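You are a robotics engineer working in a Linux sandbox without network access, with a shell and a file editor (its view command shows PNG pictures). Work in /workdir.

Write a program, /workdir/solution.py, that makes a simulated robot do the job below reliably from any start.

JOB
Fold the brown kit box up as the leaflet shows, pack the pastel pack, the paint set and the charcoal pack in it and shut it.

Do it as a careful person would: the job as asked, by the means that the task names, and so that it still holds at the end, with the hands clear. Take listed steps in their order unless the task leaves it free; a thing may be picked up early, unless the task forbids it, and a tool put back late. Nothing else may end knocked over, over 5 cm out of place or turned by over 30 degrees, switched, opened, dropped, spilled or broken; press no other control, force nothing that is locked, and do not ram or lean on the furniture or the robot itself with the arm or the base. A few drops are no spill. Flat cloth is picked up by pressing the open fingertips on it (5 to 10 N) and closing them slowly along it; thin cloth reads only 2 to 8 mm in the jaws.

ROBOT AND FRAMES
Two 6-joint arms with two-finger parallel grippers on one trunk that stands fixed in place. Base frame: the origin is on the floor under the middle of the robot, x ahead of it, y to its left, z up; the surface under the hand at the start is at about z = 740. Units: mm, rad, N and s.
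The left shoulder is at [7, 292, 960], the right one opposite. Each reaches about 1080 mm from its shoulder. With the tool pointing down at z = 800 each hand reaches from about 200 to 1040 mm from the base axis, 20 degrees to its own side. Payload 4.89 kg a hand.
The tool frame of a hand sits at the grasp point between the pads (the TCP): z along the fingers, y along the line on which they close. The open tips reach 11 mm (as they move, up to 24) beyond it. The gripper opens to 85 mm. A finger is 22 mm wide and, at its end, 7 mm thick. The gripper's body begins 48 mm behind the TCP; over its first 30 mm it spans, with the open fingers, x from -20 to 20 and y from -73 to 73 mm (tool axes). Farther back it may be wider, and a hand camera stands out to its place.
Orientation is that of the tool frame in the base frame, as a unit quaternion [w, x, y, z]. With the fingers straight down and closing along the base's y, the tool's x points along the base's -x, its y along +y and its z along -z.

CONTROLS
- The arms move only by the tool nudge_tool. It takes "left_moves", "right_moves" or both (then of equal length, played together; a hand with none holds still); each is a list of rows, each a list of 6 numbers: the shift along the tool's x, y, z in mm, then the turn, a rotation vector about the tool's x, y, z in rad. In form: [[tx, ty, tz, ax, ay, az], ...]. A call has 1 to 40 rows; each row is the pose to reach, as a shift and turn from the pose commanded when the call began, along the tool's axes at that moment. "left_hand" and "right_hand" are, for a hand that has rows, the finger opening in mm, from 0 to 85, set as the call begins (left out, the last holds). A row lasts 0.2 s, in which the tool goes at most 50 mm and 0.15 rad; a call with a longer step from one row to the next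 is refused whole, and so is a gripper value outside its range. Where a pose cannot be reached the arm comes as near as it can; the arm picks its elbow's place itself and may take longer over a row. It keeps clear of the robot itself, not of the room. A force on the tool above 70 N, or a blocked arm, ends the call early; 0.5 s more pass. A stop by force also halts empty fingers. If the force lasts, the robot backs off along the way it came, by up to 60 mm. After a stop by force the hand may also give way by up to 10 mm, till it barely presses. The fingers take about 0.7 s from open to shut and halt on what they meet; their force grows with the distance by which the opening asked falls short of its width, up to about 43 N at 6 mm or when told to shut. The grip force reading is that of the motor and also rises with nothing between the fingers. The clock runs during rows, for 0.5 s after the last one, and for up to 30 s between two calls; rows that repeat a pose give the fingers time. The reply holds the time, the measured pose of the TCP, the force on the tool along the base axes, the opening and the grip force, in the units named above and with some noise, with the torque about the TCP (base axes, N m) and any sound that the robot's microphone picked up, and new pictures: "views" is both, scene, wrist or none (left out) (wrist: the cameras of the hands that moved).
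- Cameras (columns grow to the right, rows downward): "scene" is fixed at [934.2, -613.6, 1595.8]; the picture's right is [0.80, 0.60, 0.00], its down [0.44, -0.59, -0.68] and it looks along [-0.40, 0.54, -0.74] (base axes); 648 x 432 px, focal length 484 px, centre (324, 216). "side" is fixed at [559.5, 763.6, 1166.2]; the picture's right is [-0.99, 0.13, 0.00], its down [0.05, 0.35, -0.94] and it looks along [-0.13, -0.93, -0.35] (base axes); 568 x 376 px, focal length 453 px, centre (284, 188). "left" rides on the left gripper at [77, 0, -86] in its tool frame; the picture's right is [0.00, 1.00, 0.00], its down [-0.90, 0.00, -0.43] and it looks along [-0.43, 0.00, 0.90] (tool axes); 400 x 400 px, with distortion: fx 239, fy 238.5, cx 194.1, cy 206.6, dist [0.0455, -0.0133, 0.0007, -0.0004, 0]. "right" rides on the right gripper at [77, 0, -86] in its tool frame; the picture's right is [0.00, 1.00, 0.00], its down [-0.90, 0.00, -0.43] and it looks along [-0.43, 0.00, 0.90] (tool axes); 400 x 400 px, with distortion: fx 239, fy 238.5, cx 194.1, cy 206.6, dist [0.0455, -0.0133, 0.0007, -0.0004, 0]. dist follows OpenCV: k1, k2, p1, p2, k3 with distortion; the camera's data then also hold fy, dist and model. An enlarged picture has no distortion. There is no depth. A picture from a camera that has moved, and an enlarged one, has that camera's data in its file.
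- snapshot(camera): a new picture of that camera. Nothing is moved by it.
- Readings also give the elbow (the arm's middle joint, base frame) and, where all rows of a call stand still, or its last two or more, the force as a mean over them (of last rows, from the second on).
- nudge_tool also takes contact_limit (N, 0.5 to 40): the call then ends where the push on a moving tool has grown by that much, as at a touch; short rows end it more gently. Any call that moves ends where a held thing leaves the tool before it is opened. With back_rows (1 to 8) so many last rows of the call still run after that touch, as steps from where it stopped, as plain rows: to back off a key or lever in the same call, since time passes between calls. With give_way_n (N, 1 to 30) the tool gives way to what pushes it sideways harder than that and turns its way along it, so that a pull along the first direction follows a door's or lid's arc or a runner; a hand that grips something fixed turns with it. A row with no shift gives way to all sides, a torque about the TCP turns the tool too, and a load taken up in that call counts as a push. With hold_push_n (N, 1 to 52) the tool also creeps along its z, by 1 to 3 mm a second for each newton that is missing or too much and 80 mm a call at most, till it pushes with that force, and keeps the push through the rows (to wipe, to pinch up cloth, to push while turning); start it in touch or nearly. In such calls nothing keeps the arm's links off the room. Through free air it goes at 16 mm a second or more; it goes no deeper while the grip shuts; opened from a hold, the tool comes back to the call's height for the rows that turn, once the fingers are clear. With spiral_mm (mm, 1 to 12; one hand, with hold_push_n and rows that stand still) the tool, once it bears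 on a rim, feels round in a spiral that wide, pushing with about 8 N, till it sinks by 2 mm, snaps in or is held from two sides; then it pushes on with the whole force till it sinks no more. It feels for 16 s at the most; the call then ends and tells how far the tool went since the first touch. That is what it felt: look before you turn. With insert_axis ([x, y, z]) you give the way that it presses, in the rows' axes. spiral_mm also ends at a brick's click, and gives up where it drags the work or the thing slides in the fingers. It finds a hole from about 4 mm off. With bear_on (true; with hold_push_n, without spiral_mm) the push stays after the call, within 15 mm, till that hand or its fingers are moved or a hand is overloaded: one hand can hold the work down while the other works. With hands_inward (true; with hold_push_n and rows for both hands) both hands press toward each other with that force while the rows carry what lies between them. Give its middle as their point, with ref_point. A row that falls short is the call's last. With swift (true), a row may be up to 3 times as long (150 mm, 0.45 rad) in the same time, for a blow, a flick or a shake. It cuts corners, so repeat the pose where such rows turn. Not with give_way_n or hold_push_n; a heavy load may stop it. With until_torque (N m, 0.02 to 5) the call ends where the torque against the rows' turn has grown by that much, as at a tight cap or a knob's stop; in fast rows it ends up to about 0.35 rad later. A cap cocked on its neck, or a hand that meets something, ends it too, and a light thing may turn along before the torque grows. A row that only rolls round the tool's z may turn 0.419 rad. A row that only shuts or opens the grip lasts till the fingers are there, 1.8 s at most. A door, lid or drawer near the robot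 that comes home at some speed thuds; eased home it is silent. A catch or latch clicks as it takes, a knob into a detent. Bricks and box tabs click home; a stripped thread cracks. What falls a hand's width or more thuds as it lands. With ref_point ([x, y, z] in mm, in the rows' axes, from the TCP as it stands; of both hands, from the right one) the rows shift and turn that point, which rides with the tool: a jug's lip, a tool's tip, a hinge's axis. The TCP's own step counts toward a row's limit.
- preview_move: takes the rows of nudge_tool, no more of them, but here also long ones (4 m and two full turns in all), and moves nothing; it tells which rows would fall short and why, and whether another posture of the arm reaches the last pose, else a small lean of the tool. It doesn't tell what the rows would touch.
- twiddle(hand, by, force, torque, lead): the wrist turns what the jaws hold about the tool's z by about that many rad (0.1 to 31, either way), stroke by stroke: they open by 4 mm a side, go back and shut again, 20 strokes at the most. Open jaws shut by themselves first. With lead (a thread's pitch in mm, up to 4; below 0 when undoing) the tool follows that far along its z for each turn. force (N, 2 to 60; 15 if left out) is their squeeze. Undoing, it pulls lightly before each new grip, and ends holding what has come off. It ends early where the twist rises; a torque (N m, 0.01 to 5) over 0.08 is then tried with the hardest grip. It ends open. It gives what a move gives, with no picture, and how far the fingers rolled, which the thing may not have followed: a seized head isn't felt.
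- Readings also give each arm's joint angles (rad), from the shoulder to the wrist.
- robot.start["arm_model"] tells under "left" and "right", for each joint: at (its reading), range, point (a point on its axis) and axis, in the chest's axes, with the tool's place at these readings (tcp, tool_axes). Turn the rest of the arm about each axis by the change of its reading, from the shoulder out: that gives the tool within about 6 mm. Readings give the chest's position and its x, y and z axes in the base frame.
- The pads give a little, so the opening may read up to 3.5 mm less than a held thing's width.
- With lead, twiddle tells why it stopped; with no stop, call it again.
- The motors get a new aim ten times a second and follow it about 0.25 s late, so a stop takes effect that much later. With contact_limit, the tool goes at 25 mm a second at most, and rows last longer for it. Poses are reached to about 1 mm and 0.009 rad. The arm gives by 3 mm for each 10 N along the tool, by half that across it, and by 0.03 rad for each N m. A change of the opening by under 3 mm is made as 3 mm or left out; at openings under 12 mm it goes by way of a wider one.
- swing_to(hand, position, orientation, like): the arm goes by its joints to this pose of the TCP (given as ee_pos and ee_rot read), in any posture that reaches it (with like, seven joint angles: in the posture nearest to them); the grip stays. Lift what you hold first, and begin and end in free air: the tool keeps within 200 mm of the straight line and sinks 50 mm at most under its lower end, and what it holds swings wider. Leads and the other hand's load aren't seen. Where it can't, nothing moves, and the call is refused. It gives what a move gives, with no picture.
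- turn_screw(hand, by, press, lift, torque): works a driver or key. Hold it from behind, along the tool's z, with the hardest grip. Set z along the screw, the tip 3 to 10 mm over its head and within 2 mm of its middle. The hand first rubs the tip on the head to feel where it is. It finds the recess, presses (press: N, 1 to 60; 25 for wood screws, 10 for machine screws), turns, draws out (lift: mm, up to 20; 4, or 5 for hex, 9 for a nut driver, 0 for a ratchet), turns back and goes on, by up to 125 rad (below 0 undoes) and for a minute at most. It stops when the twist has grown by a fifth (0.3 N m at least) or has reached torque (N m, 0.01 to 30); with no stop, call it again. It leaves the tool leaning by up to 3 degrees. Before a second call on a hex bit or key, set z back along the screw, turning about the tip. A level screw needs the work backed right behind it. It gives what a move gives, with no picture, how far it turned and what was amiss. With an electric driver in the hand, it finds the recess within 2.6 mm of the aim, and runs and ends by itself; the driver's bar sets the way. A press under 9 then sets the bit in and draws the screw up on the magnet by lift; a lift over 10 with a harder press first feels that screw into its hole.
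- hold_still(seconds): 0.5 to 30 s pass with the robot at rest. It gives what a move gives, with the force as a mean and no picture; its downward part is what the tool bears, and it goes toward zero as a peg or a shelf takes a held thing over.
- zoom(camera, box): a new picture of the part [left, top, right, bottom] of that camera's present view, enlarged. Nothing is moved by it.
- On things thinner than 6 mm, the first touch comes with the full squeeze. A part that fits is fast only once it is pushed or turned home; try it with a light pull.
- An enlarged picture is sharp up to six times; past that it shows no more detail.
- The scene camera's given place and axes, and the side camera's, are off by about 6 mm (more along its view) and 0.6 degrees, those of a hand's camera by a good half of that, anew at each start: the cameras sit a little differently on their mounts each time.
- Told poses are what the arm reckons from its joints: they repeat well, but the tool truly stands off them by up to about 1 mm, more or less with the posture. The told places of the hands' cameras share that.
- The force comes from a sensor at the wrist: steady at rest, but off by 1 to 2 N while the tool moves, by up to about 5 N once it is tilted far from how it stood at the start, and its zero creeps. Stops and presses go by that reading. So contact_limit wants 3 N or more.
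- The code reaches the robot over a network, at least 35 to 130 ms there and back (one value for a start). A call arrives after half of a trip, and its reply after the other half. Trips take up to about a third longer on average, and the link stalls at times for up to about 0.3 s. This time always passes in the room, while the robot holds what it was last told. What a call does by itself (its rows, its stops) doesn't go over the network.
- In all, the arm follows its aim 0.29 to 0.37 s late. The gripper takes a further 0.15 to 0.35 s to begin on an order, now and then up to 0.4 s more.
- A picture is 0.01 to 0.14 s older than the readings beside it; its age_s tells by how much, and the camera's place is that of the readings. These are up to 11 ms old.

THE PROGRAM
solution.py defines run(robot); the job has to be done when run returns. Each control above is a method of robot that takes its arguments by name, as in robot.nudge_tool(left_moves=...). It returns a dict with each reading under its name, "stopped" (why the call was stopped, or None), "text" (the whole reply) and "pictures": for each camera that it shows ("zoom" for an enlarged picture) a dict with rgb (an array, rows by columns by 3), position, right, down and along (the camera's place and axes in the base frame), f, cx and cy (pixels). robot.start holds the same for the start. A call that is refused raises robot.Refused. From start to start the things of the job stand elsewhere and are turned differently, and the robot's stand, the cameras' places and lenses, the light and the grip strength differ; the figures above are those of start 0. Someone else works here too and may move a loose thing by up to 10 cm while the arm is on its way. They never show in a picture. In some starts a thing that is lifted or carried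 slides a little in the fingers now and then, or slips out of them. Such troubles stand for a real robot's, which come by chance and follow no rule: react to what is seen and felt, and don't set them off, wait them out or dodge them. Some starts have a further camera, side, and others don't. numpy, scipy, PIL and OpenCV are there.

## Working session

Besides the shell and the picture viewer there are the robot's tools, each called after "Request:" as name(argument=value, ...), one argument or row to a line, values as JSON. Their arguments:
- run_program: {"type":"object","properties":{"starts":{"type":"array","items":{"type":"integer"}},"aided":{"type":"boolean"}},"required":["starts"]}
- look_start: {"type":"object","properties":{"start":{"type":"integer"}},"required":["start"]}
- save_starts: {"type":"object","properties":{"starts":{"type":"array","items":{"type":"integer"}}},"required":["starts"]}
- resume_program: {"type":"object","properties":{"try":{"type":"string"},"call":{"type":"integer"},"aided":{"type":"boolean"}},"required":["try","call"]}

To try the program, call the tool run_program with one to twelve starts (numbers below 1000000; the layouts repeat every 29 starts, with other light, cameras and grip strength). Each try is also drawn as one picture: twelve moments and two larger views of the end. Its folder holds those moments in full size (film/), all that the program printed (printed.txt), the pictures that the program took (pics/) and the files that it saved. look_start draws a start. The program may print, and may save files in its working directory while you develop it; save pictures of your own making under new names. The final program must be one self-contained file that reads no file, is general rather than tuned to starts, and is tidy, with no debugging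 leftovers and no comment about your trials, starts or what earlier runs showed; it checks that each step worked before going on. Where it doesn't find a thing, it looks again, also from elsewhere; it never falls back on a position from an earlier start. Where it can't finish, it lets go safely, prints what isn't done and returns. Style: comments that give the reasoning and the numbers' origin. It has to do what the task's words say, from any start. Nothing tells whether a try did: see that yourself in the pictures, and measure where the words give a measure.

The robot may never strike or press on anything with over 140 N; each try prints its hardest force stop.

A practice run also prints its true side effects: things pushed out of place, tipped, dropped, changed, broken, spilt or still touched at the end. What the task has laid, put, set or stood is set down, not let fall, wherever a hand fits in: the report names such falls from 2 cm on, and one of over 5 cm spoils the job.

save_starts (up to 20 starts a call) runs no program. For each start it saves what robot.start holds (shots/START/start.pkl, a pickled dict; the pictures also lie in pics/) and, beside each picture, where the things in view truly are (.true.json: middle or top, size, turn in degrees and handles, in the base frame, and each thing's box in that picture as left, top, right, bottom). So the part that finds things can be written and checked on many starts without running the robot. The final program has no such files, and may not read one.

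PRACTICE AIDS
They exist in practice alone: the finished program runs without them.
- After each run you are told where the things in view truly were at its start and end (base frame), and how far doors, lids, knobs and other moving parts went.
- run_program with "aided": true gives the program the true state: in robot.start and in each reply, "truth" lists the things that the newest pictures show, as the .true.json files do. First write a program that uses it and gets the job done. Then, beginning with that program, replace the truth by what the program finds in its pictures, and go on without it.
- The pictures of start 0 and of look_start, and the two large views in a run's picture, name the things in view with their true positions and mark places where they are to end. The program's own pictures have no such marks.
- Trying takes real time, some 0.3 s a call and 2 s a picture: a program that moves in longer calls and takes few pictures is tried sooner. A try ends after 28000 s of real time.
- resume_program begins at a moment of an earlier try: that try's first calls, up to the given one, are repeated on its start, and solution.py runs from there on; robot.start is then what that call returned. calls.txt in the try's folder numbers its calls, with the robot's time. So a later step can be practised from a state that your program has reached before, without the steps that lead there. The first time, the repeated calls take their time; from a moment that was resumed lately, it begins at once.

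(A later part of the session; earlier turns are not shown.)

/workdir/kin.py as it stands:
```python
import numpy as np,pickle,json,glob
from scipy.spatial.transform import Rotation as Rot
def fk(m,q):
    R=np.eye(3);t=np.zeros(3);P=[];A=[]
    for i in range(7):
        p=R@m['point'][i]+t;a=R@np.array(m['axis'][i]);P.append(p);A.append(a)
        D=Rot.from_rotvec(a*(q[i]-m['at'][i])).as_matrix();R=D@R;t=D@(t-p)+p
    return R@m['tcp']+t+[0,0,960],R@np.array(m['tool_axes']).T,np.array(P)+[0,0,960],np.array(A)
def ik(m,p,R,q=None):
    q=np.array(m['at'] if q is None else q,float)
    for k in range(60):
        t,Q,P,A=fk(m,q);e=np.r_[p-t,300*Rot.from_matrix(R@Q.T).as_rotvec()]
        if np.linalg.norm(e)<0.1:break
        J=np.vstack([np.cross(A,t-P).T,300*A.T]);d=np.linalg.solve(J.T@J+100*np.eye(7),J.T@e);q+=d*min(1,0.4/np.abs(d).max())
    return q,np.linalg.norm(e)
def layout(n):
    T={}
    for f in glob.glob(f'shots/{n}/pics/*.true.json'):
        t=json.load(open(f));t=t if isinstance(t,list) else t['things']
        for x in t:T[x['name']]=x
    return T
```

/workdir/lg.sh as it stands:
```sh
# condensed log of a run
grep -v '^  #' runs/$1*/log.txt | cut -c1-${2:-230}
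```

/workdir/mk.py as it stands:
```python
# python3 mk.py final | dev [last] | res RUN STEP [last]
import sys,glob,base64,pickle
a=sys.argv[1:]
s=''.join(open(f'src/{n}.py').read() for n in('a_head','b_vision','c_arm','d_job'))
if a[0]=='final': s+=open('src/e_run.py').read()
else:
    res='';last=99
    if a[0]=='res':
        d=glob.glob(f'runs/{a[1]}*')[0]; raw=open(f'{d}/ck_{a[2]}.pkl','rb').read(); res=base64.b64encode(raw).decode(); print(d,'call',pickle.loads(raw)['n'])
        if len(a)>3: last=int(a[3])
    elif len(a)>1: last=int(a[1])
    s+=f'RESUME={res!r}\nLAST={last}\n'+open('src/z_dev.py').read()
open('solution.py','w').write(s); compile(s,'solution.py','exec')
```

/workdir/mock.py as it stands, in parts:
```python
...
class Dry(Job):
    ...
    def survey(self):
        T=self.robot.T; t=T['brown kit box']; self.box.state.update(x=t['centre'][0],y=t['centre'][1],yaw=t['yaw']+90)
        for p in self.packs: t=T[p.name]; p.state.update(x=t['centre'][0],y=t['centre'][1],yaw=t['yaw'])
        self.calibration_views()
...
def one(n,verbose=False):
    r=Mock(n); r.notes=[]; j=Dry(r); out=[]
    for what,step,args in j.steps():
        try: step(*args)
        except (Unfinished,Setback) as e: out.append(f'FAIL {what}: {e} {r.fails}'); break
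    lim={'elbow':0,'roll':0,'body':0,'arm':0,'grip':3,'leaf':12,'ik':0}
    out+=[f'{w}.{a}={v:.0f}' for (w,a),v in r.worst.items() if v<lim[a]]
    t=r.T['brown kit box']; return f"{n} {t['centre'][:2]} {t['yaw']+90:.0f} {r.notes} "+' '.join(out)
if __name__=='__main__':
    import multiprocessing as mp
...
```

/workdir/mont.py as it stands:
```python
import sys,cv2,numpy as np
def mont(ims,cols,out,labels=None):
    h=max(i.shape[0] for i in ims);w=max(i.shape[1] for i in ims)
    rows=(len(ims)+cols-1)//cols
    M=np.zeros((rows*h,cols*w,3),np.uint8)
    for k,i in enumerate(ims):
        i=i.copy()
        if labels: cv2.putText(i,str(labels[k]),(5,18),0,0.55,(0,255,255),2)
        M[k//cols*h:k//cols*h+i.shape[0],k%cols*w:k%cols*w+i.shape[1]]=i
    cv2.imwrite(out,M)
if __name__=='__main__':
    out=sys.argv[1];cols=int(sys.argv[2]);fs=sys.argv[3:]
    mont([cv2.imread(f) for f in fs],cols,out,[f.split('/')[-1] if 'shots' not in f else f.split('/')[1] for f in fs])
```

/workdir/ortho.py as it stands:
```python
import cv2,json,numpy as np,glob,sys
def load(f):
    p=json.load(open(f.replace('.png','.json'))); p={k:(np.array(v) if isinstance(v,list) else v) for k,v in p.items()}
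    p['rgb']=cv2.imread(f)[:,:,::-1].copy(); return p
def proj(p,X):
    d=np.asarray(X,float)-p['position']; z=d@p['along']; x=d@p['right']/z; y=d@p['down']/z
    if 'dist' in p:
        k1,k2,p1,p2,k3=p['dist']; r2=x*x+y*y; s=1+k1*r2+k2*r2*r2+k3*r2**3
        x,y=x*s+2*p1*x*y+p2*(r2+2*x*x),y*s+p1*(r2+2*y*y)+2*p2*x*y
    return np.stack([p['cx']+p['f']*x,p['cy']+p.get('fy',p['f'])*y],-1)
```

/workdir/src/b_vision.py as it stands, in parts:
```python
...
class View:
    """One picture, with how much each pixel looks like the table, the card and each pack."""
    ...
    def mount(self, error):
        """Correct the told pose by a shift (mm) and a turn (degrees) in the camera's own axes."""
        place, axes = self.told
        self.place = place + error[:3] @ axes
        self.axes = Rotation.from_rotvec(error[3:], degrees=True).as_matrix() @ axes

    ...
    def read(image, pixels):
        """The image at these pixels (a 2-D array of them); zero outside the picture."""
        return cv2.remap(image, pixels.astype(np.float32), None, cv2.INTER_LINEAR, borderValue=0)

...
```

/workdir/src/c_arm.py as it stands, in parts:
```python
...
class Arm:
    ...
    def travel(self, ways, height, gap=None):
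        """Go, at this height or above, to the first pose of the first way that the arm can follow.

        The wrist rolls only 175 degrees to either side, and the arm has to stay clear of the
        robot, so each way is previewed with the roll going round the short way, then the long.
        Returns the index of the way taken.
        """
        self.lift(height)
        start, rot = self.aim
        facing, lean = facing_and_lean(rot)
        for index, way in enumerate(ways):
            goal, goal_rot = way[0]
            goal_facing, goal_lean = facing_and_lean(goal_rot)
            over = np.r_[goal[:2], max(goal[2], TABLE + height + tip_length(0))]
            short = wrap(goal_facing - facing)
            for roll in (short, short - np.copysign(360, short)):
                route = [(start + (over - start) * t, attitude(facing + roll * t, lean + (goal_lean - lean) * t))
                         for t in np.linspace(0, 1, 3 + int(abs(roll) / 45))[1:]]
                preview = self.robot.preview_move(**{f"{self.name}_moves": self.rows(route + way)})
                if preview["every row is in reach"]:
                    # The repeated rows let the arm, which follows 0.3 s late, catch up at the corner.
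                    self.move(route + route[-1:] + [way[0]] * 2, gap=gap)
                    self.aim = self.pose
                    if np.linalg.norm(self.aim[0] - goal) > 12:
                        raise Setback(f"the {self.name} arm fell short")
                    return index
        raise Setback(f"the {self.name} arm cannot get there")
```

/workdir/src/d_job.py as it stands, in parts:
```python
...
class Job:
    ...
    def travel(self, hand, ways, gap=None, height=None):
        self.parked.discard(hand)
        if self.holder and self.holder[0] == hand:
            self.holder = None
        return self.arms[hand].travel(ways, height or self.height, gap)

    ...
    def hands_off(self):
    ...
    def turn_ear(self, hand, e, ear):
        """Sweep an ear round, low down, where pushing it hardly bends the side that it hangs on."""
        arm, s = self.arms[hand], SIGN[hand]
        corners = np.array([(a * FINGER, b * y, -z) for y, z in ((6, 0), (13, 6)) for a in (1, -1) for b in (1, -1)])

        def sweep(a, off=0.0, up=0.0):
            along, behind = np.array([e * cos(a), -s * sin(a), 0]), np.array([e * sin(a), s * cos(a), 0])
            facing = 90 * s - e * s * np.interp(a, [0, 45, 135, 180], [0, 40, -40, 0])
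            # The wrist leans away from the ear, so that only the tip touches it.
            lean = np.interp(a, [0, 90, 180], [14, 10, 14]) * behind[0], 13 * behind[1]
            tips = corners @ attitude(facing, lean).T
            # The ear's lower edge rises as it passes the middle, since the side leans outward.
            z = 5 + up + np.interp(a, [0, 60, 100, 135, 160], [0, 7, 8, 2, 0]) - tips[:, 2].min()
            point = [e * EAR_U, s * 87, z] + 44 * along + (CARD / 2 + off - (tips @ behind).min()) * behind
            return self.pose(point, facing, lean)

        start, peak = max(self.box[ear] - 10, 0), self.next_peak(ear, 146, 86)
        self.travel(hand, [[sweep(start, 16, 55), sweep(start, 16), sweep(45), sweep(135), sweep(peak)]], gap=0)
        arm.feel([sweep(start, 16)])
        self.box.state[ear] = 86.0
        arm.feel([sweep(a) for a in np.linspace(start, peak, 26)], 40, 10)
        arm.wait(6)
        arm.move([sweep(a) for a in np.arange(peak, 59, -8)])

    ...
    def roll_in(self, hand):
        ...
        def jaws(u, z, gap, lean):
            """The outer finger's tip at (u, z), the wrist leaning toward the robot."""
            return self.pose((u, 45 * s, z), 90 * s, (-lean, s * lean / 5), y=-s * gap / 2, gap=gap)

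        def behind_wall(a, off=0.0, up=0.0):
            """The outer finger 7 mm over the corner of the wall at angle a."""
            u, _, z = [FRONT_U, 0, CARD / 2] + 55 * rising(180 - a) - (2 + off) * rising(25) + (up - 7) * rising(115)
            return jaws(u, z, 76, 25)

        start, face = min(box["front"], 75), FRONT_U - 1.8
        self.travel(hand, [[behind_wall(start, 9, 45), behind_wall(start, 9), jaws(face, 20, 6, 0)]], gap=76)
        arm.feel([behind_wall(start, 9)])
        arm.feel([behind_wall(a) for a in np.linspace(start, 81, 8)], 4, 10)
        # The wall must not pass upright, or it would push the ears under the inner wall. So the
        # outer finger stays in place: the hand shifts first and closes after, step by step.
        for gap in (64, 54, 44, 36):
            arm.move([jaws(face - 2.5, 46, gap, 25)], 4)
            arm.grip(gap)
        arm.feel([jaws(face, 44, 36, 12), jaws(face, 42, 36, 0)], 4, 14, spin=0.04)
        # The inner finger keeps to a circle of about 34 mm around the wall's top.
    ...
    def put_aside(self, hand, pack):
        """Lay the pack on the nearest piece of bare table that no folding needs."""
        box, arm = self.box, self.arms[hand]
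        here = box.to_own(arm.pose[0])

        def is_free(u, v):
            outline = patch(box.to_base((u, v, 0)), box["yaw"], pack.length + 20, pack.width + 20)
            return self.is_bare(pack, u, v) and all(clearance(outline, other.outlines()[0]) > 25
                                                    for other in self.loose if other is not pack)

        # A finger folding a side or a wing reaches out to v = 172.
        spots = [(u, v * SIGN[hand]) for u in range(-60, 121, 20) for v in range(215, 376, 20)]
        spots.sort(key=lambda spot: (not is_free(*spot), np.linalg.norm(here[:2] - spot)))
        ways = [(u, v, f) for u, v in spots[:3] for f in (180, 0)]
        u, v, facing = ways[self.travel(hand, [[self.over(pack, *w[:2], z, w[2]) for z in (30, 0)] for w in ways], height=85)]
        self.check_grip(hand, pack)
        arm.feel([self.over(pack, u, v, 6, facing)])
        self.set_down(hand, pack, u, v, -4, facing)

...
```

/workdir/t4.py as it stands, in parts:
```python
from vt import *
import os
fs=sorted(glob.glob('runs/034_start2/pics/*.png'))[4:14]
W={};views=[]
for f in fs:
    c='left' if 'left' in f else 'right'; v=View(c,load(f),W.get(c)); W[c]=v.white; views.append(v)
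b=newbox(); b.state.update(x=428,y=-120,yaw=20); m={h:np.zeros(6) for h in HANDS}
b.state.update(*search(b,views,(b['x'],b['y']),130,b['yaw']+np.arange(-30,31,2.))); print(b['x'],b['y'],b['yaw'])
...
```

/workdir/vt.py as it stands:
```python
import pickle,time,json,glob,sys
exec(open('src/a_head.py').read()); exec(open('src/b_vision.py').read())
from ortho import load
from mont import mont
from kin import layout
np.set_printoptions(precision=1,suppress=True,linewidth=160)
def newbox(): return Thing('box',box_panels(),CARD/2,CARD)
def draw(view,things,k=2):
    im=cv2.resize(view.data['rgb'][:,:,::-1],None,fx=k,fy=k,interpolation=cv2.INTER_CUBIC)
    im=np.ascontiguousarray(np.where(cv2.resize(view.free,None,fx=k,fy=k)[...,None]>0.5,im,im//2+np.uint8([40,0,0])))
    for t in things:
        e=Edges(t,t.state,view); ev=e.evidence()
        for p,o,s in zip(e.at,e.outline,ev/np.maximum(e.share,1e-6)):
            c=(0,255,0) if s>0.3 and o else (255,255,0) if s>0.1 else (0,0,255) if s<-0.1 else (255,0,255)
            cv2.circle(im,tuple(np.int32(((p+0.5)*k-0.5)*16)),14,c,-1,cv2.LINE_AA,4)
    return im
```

```bash
cd /workdir; sed -i 's/if preview\["every row is in reach"\]:/if "fall short" not in preview["text"]:/' src/c_arm.py; python3 - <<'E'
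s=open('mock.py').read()
s=s.replace('''        try: step(*args)
        except (Unfinished,Setback) as e: out.append(f'FAIL {what}: {e} {r.fails}'); break
''','''        try: step(*args)
        except (Unfinished,Setback) as e:
            out.append(f'FAIL[{r.fails[0] if r.fails else e}]'); j.holder=None; j.carrying=None; j.hands_off()
            if 'front' in what: j.box.state.update(front=90.,top=88.,inner=92.)
            if 'raising the lid' in what: j.box.state.update(back=39.,lid=11.); j.height=245.
''')
s=s.replace("lim={'elbow':0,'roll':0,'body':0,'arm':0,'grip':3,","lim={'elbow':0,'roll':0,'body':0,'arm':0,'grip':-10,")
s=s.replace("GUARD=0","GUARD=0\nimport builtins\nprint=lambda *a,**k: builtins.print(*a,**k) if k else None")
open('mock.py','w').write(s)
E
export OMP_NUM_THREADS=1 OPENBLAS_NUM_THREADS=1; time python3 mock.py
```

```text
0 [464.0, -84.0] -35 ['aside'] 
1 [376.0, 52.0] 19 [] 
2 [425.0, -108.0] 17 [] FAIL[('r', 'roll_in', {'elbow': -5})]
3 [423.0, 3.0] 31 [] 
4 [440.0, -7.0] 16 [] 
5 [457.0, -26.0] 0 [] 
6 [417.0, 70.0] -6 [] 
7 [423.0, -63.0] 8 [] 
8 [538.0, 137.0] -20 [] 
9 [388.0, 44.0] -10 [] 
10 [489.0, 53.0] -17 ['aside'] 
11 [522.0, -60.0] 21 ['aside'] 
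12 [450.0, -153.0] -34 [] FAIL[('r', 'turn_ear', {'elbow': -9})] FAIL[('r', 'put_aside', {'elbow': -4})]
13 [417.0, 43.0] 13 ['aside'] 
14 [424.0, -23.0] 16 ['aside'] 
15 [497.0, -56.0] 38 [] 
16 [419.0, 8.0] 35 [] 
17 [379.0, -51.0] 15 [] 
18 [367.0, -23.0] -6 [] fold.body=-0
19 [450.0, -29.0] 16 [] 
20 [368.0, 31.0] -27 [] FAIL[('r', 'turn_ear', {'body': -1})]
21 [418.0, -42.0] -15 [] 
22 [389.0, -15.0] -4 [] 
23 [448.0, -79.0] -33 ['aside'] 
24 [468.0, -13.0] 30 [] 
25 [532.0, 55.0] 12 ['aside'] 
26 [463.0, 7.0] -18 [] 
27 [474.0, 33.0] 31 ['aside'] 
28 [506.0, -55.0] -33 ['aside'] 
real	0m41.723s
user	1m20.921s
sys	0m0.056s
```

```bash
cd /workdir; python3 - <<'E'
s=open('mock.py').read()
s=s.replace("lim={'elbow':0,'roll':0,'body':0,'arm':0,'grip':-10,'leaf':12,'ik':0}","lim=LIM")
s=s.replace("GUARD=0\n","GUARD=0\nimport os\nLIM={'elbow':0,'roll':0,'body':0,'arm':0,'grip':-10,'leaf':12,'ik':0}\nif os.environ.get('W'): LIM.update(elbow=12,body=20,arm=15,leaf=25,roll=0)\nSHIFT=eval(os.environ.get('SHIFT','(0,0,0)'))\n",1)
s=s.replace("self.box.state.update(x=t['centre'][0],y=t['centre'][1],yaw=t['yaw']+90)","self.box.state.update(x=t['centre'][0]+SHIFT[0],y=t['centre'][1]+SHIFT[1],yaw=t['yaw']+90+SHIFT[2])")
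open('mock.py','w').write(s)
E
export OMP_NUM_THREADS=1 OPENBLAS_NUM_THREADS=1; W=1 python3 mock.py
```

```text
0 [464.0, -84.0] -35 ['aside'] roll_in.arm=9 click_tabs.arm=3
1 [376.0, 52.0] 19 [] fold.body=5 turn_ear.elbow=2 turn_ear.body=11 roll_in.arm=9 click_tabs.arm=3
2 [425.0, -108.0] 17 [] FAIL[('r', 'roll_in', {'elbow': -5})]
3 [423.0, 3.0] 31 [] roll_in.arm=9 click_tabs.arm=3
4 [440.0, -7.0] 16 [] roll_in.arm=9 click_tabs.arm=3
5 [457.0, -26.0] 0 [] roll_in.arm=9 click_tabs.arm=3
6 [417.0, 70.0] -6 [] roll_in.arm=9 click_tabs.arm=3
7 [423.0, -63.0] 8 [] roll_in.arm=9 click_tabs.arm=3
8 [538.0, 137.0] -20 [] roll_in.arm=9 click_tabs.arm=3
9 [388.0, 44.0] -10 [] fold.body=6 roll_in.arm=9 click_tabs.arm=3
10 [489.0, 53.0] -17 ['aside'] roll_in.arm=9 click_tabs.arm=3
11 [522.0, -60.0] 21 ['aside'] roll_in.arm=9 click_tabs.arm=3
12 [450.0, -153.0] -34 [] FAIL[('r', 'turn_ear', {'elbow': -9})] FAIL[('r', 'put_aside', {'elbow': -4})] roll_in.arm=9 click_tabs.arm=3
13 [417.0, 43.0] 13 ['aside'] roll_in.arm=9 click_tabs.arm=3
14 [424.0, -23.0] 16 ['aside'] roll_in.arm=9 click_tabs.arm=3
15 [497.0, -56.0] 38 [] turn_ear.arm=8 roll_in.arm=9 click_tabs.arm=3
16 [419.0, 8.0] 35 [] roll_in.arm=9 click_tabs.arm=3
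17 [379.0, -51.0] 15 [] fold.body=5 turn_ear.body=17 roll_in.arm=9 click_tabs.arm=3 pick_up.elbow=11
18 [367.0, -23.0] -6 [] fold.body=-0 turn_ear.elbow=12 roll_in.arm=9 click_tabs.arm=3
19 [450.0, -29.0] 16 [] fold.leaf=24 roll_in.arm=9 click_tabs.arm=3
20 [368.0, 31.0] -27 [] FAIL[('r', 'turn_ear', {'body': -1})] fold.body=3 roll_in.elbow=9 roll_in.arm=9 click_tabs.arm=3
21 [418.0, -42.0] -15 [] fold.leaf=20 roll_in.arm=9 click_tabs.arm=3 pick_up.elbow=11
22 [389.0, -15.0] -4 [] fold.body=6 roll_in.arm=9 click_tabs.arm=3 pick_up.elbow=1
23 [448.0, -79.0] -33 ['aside'] roll_in.arm=9 click_tabs.arm=3
24 [468.0, -13.0] 30 [] roll_in.arm=9 click_tabs.arm=3
25 [532.0, 55.0] 12 ['aside'] roll_in.arm=9 click_tabs.arm=3
26 [463.0, 7.0] -18 [] roll_in.arm=9 click_tabs.arm=3
27 [474.0, 33.0] 31 ['aside'] roll_in.arm=9 click_tabs.arm=3
28 [506.0, -55.0] -33 ['aside'] roll_in.arm=9 click_tabs.arm=3
```

```bash
cd /workdir; python3 - <<'E'
s=open('src/d_job.py').read()
s=s.replace('''            lean = np.interp(a, [0, 90, 180], [14, 10, 14]) * behind[0], 13 * behind[1]
''','''            lean = ease * np.array([np.interp(a, [0, 90, 180], [14, 10, 14]), 13]) * behind[:2]
''')
s=s.replace('''        self.travel(hand, [[sweep(start, 16, 55), sweep(start, 16), sweep(45), sweep(135), sweep(peak)]], gap=0)
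''','''        ways, eases = [], (1.0, 0.7, 0.45)      # less lean, where the arm is cramped
        for ease in eases:
            ways.append([sweep(start, 16, 55), sweep(start, 16)] + [sweep(a) for a in np.linspace(start, peak, 7)])
        ease = eases[self.travel(hand, ways, gap=0)]
''')
s=s.replace("(-lean, s * lean / 5), y=","(-lean, s * aside * lean / 25), y=")
s=s.replace('''        self.travel(hand, [[behind_wall(start, 9, 45), behind_wall(start, 9), jaws(face, 20, 6, 0)]], gap=76)
''','''        ways, asides = [], (5, -4, -12)         # near its own shoulder the wrist has to lean away from it
        for aside in asides:
            ways.append([behind_wall(start, 9, 45), behind_wall(start, 9), jaws(face, 20, 6, 0)])
        aside = asides[self.travel(hand, ways, gap=76)]
''')
s=s.replace("for u, v in spots[:3] for f in (180, 0)]","for u, v in spots[:10] for f in (180, 0)]")
s=s.replace("np.linalg.norm(here[:2] - spot)))","np.linalg.norm(here[:2] - spot)))")
open('src/d_job.py','w').write(s)
E
export OMP_NUM_THREADS=1 OPENBLAS_NUM_THREADS=1; W=1 python3 mock.py 2 12 20; python3 mk.py res 035 5
```

```text
2 [425.0, -108.0] 17 [] roll_in.arm=9 click_tabs.arm=3
12 [450.0, -153.0] -34 [] FAIL[('r', 'put_aside', {'elbow': -4})] turn_ear.elbow=6 roll_in.arm=9 click_tabs.arm=3
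20 [368.0, 31.0] -27 [] fold.body=3 turn_ear.body=2 roll_in.elbow=9 roll_in.arm=9 click_tabs.arm=3
runs/035_start2 call 176
```

Request:
resume_program(
  try="035_start2",
  call=176,
  aided=true,
)

```text
start 2: the program ran to its end; ended at 698 s after 173 calls; force stops 2, the hardest at 74 N; side effects: none; picture: runs/038_start2/film.png
truly, at the start (base frame, mm): brown kit box middle [425.0, -108.0, 741.0], turned -73.0 degrees; pastel pack middle [359.0, 138.0, 749.0], turned -92.0 degrees; brown kit box inside top [426.0, -108.0, 742.0], turned -73.0 degrees; paint set middle [342.0, -332.0, 748.0], turned 124.0 degrees; charcoal pack middle [499.0, -355.0, 748.0], turned -172.0 degrees; brown kit box left lid wing middle [568.0, 44.0, 741.0], turned to 0.0 degrees (shut 90.0, open 0.0); brown kit box lid middle [595.0, -55.0, 741.0], turned to -0.0 degrees (shut 90.0, open 0.0); brown kit box left back ear middle [478.0, 26.0, 741.0], turned to 0.0 degrees (shut 90.0, open 0.0); brown kit box back wall middle [512.0, -81.0, 741.0], turned to -0.0 degrees (shut 90.0, open 0.0); brown kit box lid flap middle [675.0, -30.0, 741.0], turned to -0.0 degrees (shut 90.0, open 0.0); brown kit box left side middle [391.0, 0.0, 741.0], turned to -0.0 degrees (shut 90.0, open 0.0); brown kit box right lid wing middle [629.0, -152.0, 741.0], turned to 0.0 degrees (shut 90.0, open 0.0); brown kit box right back ear middle [545.0, -188.0, 741.0], turned to 0.0 degrees (shut 90.0, open 0.0); brown kit box right side middle [458.0, -216.0, 741.0], turned to -0.0 degrees (shut 90.0, open 0.0); leaflet middle [860.0, -158.0, 873.0], turned -108.0 degrees; brown kit box left front ear middle [304.0, -28.0, 741.0], turned to -0.0 degrees (shut 90.0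, open 0.0)
truly, at the end (base frame, mm): brown kit box middle [432.0, -112.0, 741.0], turned -74.0 degrees; pastel pack middle [359.0, 138.0, 749.0], turned -92.0 degrees; brown kit box inside top [433.0, -112.0, 742.0], turned -74.0 degrees; paint set middle [342.0, -332.0, 748.0], turned 124.0 degrees; charcoal pack middle [499.0, -355.0, 748.0], turned -172.0 degrees; brown kit box left side middle [408.0, -29.0, 768.0], turned to 89.2 degrees (shut 90.0, open 0.0); brown kit box right side middle [455.0, -195.0, 768.0], turned to 89.2 degrees (shut 90.0, open 0.0); brown kit box left back ear middle [478.0, -39.0, 768.0], turned to 85.4 degrees (shut 90.0, open 0.0); brown kit box left lid wing middle [579.0, 36.0, 741.0], turned to 0.0 degrees (shut 90.0, open 0.0); brown kit box right front ear middle [387.0, -184.0, 768.0], turned to 89.6 degrees (shut 90.0, open 0.0); brown kit box wall top middle [372.0, -129.0, 794.0], turned to 86.4 degrees (shut 90.0, open 0.0); brown kit box left front ear middle [356.0, -74.0, 768.0], turned to 89.6 degrees (shut 90.0, open 0.0); brown kit box right back ear middle [509.0, -151.0, 768.0], turned to 86.3 degrees (shut 90.0, open 0.0); brown kit box front wall middle [369.0, -130.0, 768.0], turned to 89.5 degrees (shut 90.0, open 0.0); brown kit box inner wall middle [374.0, -129.0, 768.0], turned to 92.8 degrees (shut 90.0, open 0.0); brown kit box back wall middle [519.0, -87.0, 741.0], turned to -0.0 degrees (shut 90.0, open 0.0)
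truly, parts that move: brown kit box left lid wing turns from 90 (shut) to 0 (open) degrees: 0 at the start, 0 to 0 on the way, 0 at the end; brown kit box lid turns from 90 (shut) to 0 (open) degrees: -0 at the start, -0 to -0 on the way, 0 at the end; brown kit box left back ear turns from 90 (shut) to 0 (open) degrees: 0 at the start, -11.1 to 145.4 on the way, 85.4 at the end; brown kit box back wall turns from 90 (shut) to 0 (open) degrees: -0 at the start, -0 to -0 on the way, -0 at the end; brown kit box lid flap turns from 90 (shut) to 0 (open) degrees: -0 at the start, -0 to -0 on the way, -0 at the end; brown kit box left side turns from 90 (shut) to 0 (open) degrees: -0 at the start, -0 to 143.2 on the way, 89.2 at the end; brown kit box right lid wing turns from 90 (shut) to 0 (open) degrees: 0 at the start, 0 to 0 on the way, 0 at the end; brown kit box right back ear turns from 90 (shut) to 0 (open) degrees: 0 at the start, -8.7 to 146.9 on the way, 86.3 at the end
locking the front wall: the right arm was stopped
locking the front wall: the right arm was stopped
FAILED locking the front wall Unfinished('locking the front wall')
```

```bash
cd /workdir; sh lg.sh 038 200; grep -n 'roll_in\|click' runs/038*/log.txt | cut -c1-220 | head -70
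```

```text
STEP 5 #176 t0 locking the front wall
LOOK #187 t395 read_box  ag 0.79 cpu1.3 box(427,-111,17) dpos [-0.7 -2. ] dyaw -0.1 lside=86/86 lfear=84/85 lbear=86/86 rside=85/85 rfear=86/86 rbear=87/86 paint d[-0.2 -2.8] 1
SETBACK #192 t406 the right arm was stopped
LOOK #208 t431 read_box  ag 0.96 cpu0.2 box(428,-111,17) dpos [-0.8 -1.1] dyaw -0.2 lside=86/86 lfear=84/85 lbear=86/86 rside=85/85 rfear=86/86 rbear=87/86 paint d[-0.3 -2.9] -1
LOOK #215 t444 read_box  ag 0.79 cpu1.4 box(428,-111,17) dpos [-0.8 -1.5] dyaw -0.3 inne=-1/-0 lside=86/86 lfear=84/85 lbear=86/86 rside=85/85 rfear=86/86 rbear=87/86 paint d[-0.3 -2.9] -1
SETBACK #220 t455 the right arm was stopped
LOOK #236 t480 read_box  ag 0.97 cpu0.2 box(429,-112,17) dpos [-0.7 -1.8] dyaw -0.4 inne=-1/-0 lside=86/86 lfear=84/85 lbear=86/85 rside=85/85 rfear=86/86 rbear=87/86 paint d[-0.8 -3.1] -2
LOOK #243 t493 read_box  ag 0.79 cpu1.7 box(429,-112,16) dpos [-0.6 -1. ] dyaw 0.5 inne=-1/-0 lside=86/86 lfear=84/85 lbear=86/85 rside=85/85 rfear=86/86 rbear=87/86 paint d[-0.8 -3.1] -2
LOOK #264 t540 read_box  ag 0.73 cpu1.7 box(432,-113,16) dpos [-1.3 -1.8] dyaw 0.3 top=20/10 inne=84/92 lside=86/86 lfear=84/85 lbear=86/85 rside=85/85 rfear=86/86 rbear=87/86 paint d[-0.8 -3.1] -2
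LOOK #283 t584 read_box  ag 0.73 cpu1.7 box(433,-113,16) dpos [-1.4 -1.9] dyaw 0.2 fron=36/36 top=10/10 inne=91/92 lside=86/84 lfear=84/85 lbear=86/85 rside=85/85 rfear=86/86 rbear=87/86 paint d[-0.8 
#284 preview right travel:613<roll_in:1004<act:975 right hand would fall short: row 3, 4 (row 3: the arm would meet the robot's body; short by 13.0 mm and 0.0 rad; another posture of the arm reaches t
#285 preview right travel:613<roll_in:1004<act:975 right hand would fall short: row 2, 3, 4, 5, 10, 11 (row 2: joint 6 at its end (1 is at the shoulder); short by 1.0 mm and 0.07 rad; another posture 
LOOK #333 t660 read_box  ag 0.65 cpu1.5 box(430,-114,16) dpos [-0.6 -1.6] dyaw -0.0 fron=88/90 top=7/86 inne=63/93 lside=86/89 lfear=84/90 lbear=86/85 rside=85/89 rfear=86/90 rbear=87/86 paint d[-0.8 
LOOK #343 t687 read_box  ag 0.69 cpu1.6 box(432,-114,16) dpos [-0.5 -0.8] dyaw -0.3 fron=88/90 top=7/86 inne=63/93 lside=86/89 lfear=84/90 lbear=86/85 rside=85/89 rfear=86/90 rbear=87/86 paint d[-0.8 
FAILED locking the front wall Traceback (most recent call last):
  File "solution.py", line 1448, in run
    step(*arguments)
    ~~~~^^^^^^^^^^^^
  File "solution.py", line 985, in close_front
    self.achieve("locking the front wall", look, lambda: box["front"] > 84 and rolled() > 160, act, hold)
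    ~~~~~~~~~~~~^^^^^^^^^^^^^^^^^^^^^^^^^^^^^^^^^^^^^^^^^^^^^^^^^^^^^^^^^^^^^^^^^^^^^^^^^^^^^^^^^^^^^^^^^
  File "solution.py", line 762, in achieve
    raise Unfinished(what)
<run_path>.Unfinished: locking the front wall

LOOK #349 t697 end box(432,-114,16) dpos [-0.5 -1.8] dyaw -0.3 fron=88/90 top=7/86 inne=63/93 lside=86/89 lfear=84/90 lbear=86/85 rside=85/89 rfear=86/90 rbear=87/86 paint d[-0.8 -3.1] -2
84:#284 preview right travel:613<roll_in:1004<act:975 right hand would fall short: row 3, 4 (row 3: the arm would meet the robot's body; short by 13.0 mm and 0.0 rad; another posture of the arm reaches the last pose)
85:#285 preview right travel:613<roll_in:1004<act:975 right hand would fall short: row 2, 3, 4, 5, 10, 11 (row 2: joint 6 at its end (1 is at the shoulder); short by 1.0 mm and 0.07 rad; another posture of the arm reache
86:  #287 t588 r travel:544<travel:613<roll_in:1004 tip[-100.7  -45.    79.2] F[-0.3 -1.9  1.1] g76.0  
87:  #288 t591 r feel:506<roll_in:1005<act:975 tip[-81.4 -44.5  38.1] F[-0.6 -2.1  0.8] g76.0  
88:  #289 t595 r feel:506<roll_in:1006<act:975 tip[-37.7 -44.3  64.3] F[-1.7 -2.2  1.1] g76.4  
89:  #290 t596 r roll_in:1010<act:975<close_front:985 tip[-41.9 -44.6  62.8] F[-0.9 -1.7  1. ] g76.4  
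90:  #291 t598 r grip:510<roll_in:1011<act:975 tip[-39.9 -45.   59.8] F[-0.9 -2.1  1.5] g64.4  
91:  #292 t599 r roll_in:1010<act:975<close_front:985 tip[-45.5 -44.5  59. ] F[-0.6 -1.8  0.7] g64.4  
92:  #293 t600 r grip:510<roll_in:1011<act:975 tip[-44.5 -44.6  57.2] F[-1.4 -1.5  1.3] g54.4  
93:  #294 t602 r roll_in:1010<act:975<close_front:985 tip[-50.3 -44.8  56.5] F[-0.8 -2.1  0.8] g54.4  
94:  #295 t603 r grip:510<roll_in:1011<act:975 tip[-49.4 -44.9  55.3] F[-1.2 -1.2  1.1] g44.4  
95:  #296 t604 r roll_in:1010<act:975<close_front:985 tip[-53.1 -44.8  54.6] F[-0.8 -2.2  0.9] g44.4  
96:  #297 t606 r grip:510<roll_in:1011<act:975 tip[-53.1 -44.7  53.7] F[-1.3 -2.5  0.7] g36.8  
97:  #298 t609 r feel:506<roll_in:1012<act:975 tip[-48.6 -45.3  42.7] F[-0.1 -0.7  0.4] g36.4  
98:  #299 t611 r feel:506<roll_in:1015<act:975 tip[-51.3 -45.   35. ] F[ 0.1 -0.2  1. ] g36.8  
99:  #300 t612 r grip:510<roll_in:1016<act:975 tip[-51.5 -44.9  34.6] F[ 0.8 -0.7  0.7] g29.6  
100:  #301 t614 r feel:506<roll_in:1015<act:975 tip[-54.1 -45.   27.8] F[ 0.6 -1.6  1.9] g29.6  
101:  #302 t615 r grip:510<roll_in:1016<act:975 tip[-53.9 -44.8  27.6] F[ 2.1 -0.5  0.6] g24.0  
102:  #303 t617 r feel:506<roll_in:1015<act:975 tip[-57.1 -45.1  24.7] F[ 2.3 -0.6  3.3] g24.0  
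103:  #304 t618 r grip:510<roll_in:1016<act:975 tip[-56.7 -44.8  23.6] F[ 3.2 -0.7  0.3] g18.4  
104:  #305 t619 r feel:506<roll_in:1015<act:975 tip[-59.4 -45.1  21.9] F[ 2.6 -0.8  3.1] g18.4  
105:  #306 t621 r grip:510<roll_in:1016<act:975 tip[-60.  -44.8  20.9] F[ 2.9  0.4 -0.8] g12.0  
106:  #307 t622 r feel:506<roll_in:1015<act:975 tip[-62.5 -44.7  20.2] F[ 2.9 -1.5  1. ] g12.0  
107:  #308 t623 r grip:510<roll_in:1016<act:975 tip[-62.4 -44.6  20. ] F[ 4.2  0.6 -1. ] g6.8  
109:  #311 t627 l travel:544<travel:613<click_tabs:1031 tip[-62.8  45.2  75.3] F[0.5 0.4 0.3] g0.0  
110:  #312 t628 l feel:506<click_tabs:1032<roll_in:1017 tip[-62.   44.8  66.3] F[0.4 0.7 0.6] g0.0  
111:  #313 t629 l click_tabs:1034<roll_in:1017<act:975 tip[-62.   44.2  59.1] F[0.3 0.1 3.3] g0.0  
112:  #314 t630 l click_tabs:1034<roll_in:1017<act:975 tip[-61.9  44.2  58.7] F[0.1 1.4 7.8] g0.0  
113:  #315 t632 l click_tabs:1034<roll_in:1017<act:975 tip[-61.7  44.3  58.6] F[-0.4  2.6 12.8] g0.0  
114:  #316 t633 l click_tabs:1034<roll_in:1017<act:975 tip[-61.7  44.3  58.5] F[ 0.9  2.4 17.3] g0.0  
115:  #317 t634 l click_tabs:1034<roll_in:1017<act:975 tip[-61.2  44.3  57.9] F[ 1.   3.  19.4] g0.0  
116:  #318 t635 l click_tabs:1034<roll_in:1017<act:975 tip[-60.6  44.3  56.7] F[ 1.8  3.2 22.7] g0.0  
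117:  #319 t636 l click_tabs:1034<roll_in:1017<act:975 tip[-60.6  44.3  56.2] F[ 0.7  3.8 26.2] g0.0  heard: click, click
118:  #320 t638 r grip:510<roll_in:1018<act:975 tip[-63.6 -45.1  20.3] F[-0.4 -0.9  0.4] g20.4  
119:  #321 t639 l lift:520<roll_in:1020<act:975 tip[-62.4  45.  125.3] F[0.4 0.9 0.1] g0.0  
120:  #322 t641 r lift:520<roll_in:1021<act:975 tip[-63.3 -45.  125. ] F[-0.6 -0.7 -0.1] g20.4  
```

```bash
cd /workdir; grep -n '^  #\(18[89]\|19[0-3]\|21[6-9]\|220\|24[4-9]\|25[0-9]\|26[0-9]\|27[0-9]\) ' runs/038*/log.txt | cut -c1-260; cat > lk.py <<'E'
# python3 lk.py RUN LOOK... : draw the fit of saved looks
from vt import *
def getlook(run,n):
    L=pickle.load(open(glob.glob(f'runs/{run}*/look_{int(n):04d}.pkl')[0],'rb')); views=[]
    for c,d,w in L['views']: v=View(c,d,w); v.mount(L['mounts'][c]); views.append(v)
    b=newbox(); b.state.update(L['post']); return L,views,b
NAMES={'front': 'front wall', 'top': 'wall top', 'inner': 'inner wall', 'back': 'back wall', 'flap': 'lid flap', 'left wing': 'left lid wing', 'right wing': 'right lid wing'}
def truth(L):
    b=newbox(); b.state.update(L['post'])
    for k in list(b.panels)[1:]:
        t=L['T'].get('brown kit box '+NAMES.get(k,k))
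        if t: b.state[k]=t['now']
    return b
if __name__=='__main__':
    ims=[]
    for n in sys.argv[2:]:
        L,views,b=getlook(sys.argv[1],n)
        for v in views: ims+=[draw(v,[b])[:480],draw(v,[truth(L)])[:480]]
    mont(ims,2,'v/a.png')
E
python3 lk.py 038 283 333
```

```text
10:  #189 t401 r travel:544<travel:613<fold:833 tip[-193.6   -0.9   24.9] F[-0.5 -0.6  0.7] g0.0  
11:  #190 t403 r feel:506<fold:838<act:982 tip[-190.6    0.7    4.5] F[-0.3 -0.6  0.6] g0.0  
12:  #191 t404 r fold:841<act:982<close_front:985 tip[-190.6    0.9    0.5] F[-0.4 -0.5  0.6] g0.0 STOP stopped in row 5 (right hand): the force on the tool changed by as much as was asked; the commanded pose now lies on the row's line, as far along as t 
13:  #192 t406 r fold:846<act:982<close_front:985 tip[-186.    -0.7    0.9] F[-0.8 -0.7  0.8] g0.0 STOP stopped in row 6 (right hand): the force on the tool passed its limit at 70 N (the readings are from after the stop); the commanded pose is now the me 
15:  #193 t408 r lift:520<travel:530<travel:613 tip[-185.9   -0.7  125. ] F[-0.4 -1.   0.4] g0.0  
29:  #217 t450 r travel:544<travel:613<fold:833 tip[-192.9   -0.8   24.6] F[-0.6 -0.6  0.4] g0.0  
30:  #218 t451 r feel:506<fold:838<act:982 tip[-191.5   -0.1    5.3] F[-0.6 -1.2  0.6] g0.0  
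31:  #219 t453 r fold:841<act:982<close_front:985 tip[-191.8    0.1    0.2] F[-0.1 -1.   0.6] g0.0 STOP stopped in row 5 (right hand): the force on the tool changed by as much as was asked; the commanded pose now lies on the row's line, as far along as t 
32:  #220 t455 r fold:846<act:982<close_front:985 tip[-183.4    0.1    0.2] F[ 1.  -0.9  0.7] g0.0 STOP stopped in row 7 (right hand): the force on the tool passed its limit at 74 N (the readings are from after the stop); the commanded pose is now the me 
48:  #245 t499 r travel:544<travel:613<fold:833 tip[-192.4    0.8   25.2] F[-0.4 -0.4  0.5] g0.0  
49:  #246 t501 r feel:506<fold:838<act:982 tip[-191.5   -0.6    5.3] F[-0.6 -0.4  0.2] g0.0  
50:  #247 t502 r fold:841<act:982<close_front:985 tip[-191.7   -0.5    0.4] F[-0.7 -0.7  0.6] g0.0 STOP stopped in row 5 (right hand): the force on the tool changed by as much as was asked; the commanded pose now lies on the row's line, as far along as t 
51:  #248 t504 r fold:846<act:982<close_front:985 tip[-183.7   -0.2    0.4] F[-1.7 -0.2  0. ] g0.0  
52:  #249 t506 r fold:853<act:982<close_front:985 tip[-183.7   -0.3    0.4] F[-3.2 -0.5  3.2] g0.0  
53:  #250 t507 r fold:853<act:982<close_front:985 tip[-183.7   -0.2    0.4] F[-6.4 -2.   5.1] g0.0  
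54:  #251 t508 r fold:853<act:982<close_front:985 tip[-183.4   -0.2    0.5] F[-8.5 -0.6  5.6] g0.0  
55:  #252 t510 r fold:853<act:982<close_front:985 tip[-183.2   -0.2    0.4] F[-8.7 -0.6  5.5] g0.0  
56:  #253 t511 r fold:853<act:982<close_front:985 tip[-182.9   -0.2    0.4] F[-10.9   0.3   6.2] g0.0  
57:  #254 t512 r fold:853<act:982<close_front:985 tip[-182.7   -0.3    0.4] F[-12.2  -2.7   6.6] g0.0  
58:  #255 t514 r fold:853<act:982<close_front:985 tip[-182.4   -0.5    0.5] F[-14.4  -1.4   7.2] g0.0  
59:  #256 t516 r fold:855<act:982<close_front:985 tip[-182.2   -0.5    0.5] F[-14.9  -1.5   7.3] g0.0  
60:  #257 t524 r fold:857<act:982<close_front:985 tip[-98.2  -1.   18.4] F[-2.1 -0.   1.8] g0.0  
61:  #258 t526 r fold:857<act:982<close_front:985 tip[-93.9  -0.6   5.2] F[-0.8 -0.4  3.3] g0.0  
62:  #259 t531 r fold:859<act:982<close_front:985 tip[-93.9  -0.7   5. ] F[ 0.1 -0.3  3. ] g0.0  
63:  #260 t534 r fold:860<act:982<close_front:985 tip[-145.9    0.1   39.7] F[-0.7 -0.6  0. ] g0.0  
64:  #261 t536 r lift:520<travel:530<travel:613 tip[-145.7   -0.4  124.5] F[-0.2 -0.8 -0.1] g0.0  
65:  #263 t540 r travel:544<travel:613<look:644 tip[-84.9 -44.9 170.8] F[-0.6  0.5  0.3] g0.0  
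67:  #266 t546 r travel:544<travel:613<fold:833 tip[-142.3    0.3   24.9] F[-0.2 -0.7  0.3] g0.0  
68:  #267 t548 r feel:506<fold:838<act:978 tip[-139.9   -0.6    5.2] F[-0.8 -0.8  0.3] g0.0  
69:  #268 t549 r fold:841<act:978<close_front:985 tip[-140.1   -0.1    0.5] F[-0.4 -0.4  0.7] g0.0 STOP stopped in row 5 (right hand): the force on the tool changed by as much as was asked; the commanded pose now lies on the row's line, as far along as t 
70:  #269 t551 r fold:846<act:978<close_front:985 tip[-132.9    0.2    0.2] F[-6.2 -0.6  4.3] g0.0  
71:  #270 t553 r fold:853<act:978<close_front:985 tip[-132.9    0.2    0.2] F[-6.  -0.7  4.6] g0.0  
72:  #271 t554 r fold:853<act:978<close_front:985 tip[-132.7    0.1    0.2] F[-9.3 -0.5  5.6] g0.0  
73:  #272 t555 r fold:853<act:978<close_front:985 tip[-132.7    0.1    0.2] F[-9.4 -0.7  5.5] g0.0  
74:  #273 t557 r fold:853<act:978<close_front:985 tip[-132.6    0.1    0.3] F[-11.4   0.6   6. ] g0.0  
75:  #274 t558 r fold:853<act:978<close_front:985 tip[-132.5    0.4    0.6] F[-11.4   0.5   6.2] g0.0  
76:  #275 t559 r fold:853<act:978<close_front:985 tip[-132.4    0.3    0.6] F[-14.3  -1.3   7.5] g0.0  
77:  #276 t561 r fold:855<act:978<close_front:985 tip[-132.1    0.4    0.6] F[-14.3  -1.3   7.5] g0.0  
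78:  #277 t567 r fold:857<act:978<close_front:985 tip[-81.2   0.2  58.3] F[-3.3  0.   9.6] g0.0  
79:  #278 t576 r fold:859<act:978<close_front:985 tip[-81.1   0.2  58.3] F[-3.4 -0.   9.6] g0.0  
80:  #279 t578 r fold:860<act:978<close_front:985 tip[-124.2    0.5   30.5] F[ 0.1 -0.7  0.5] g0.0  
```

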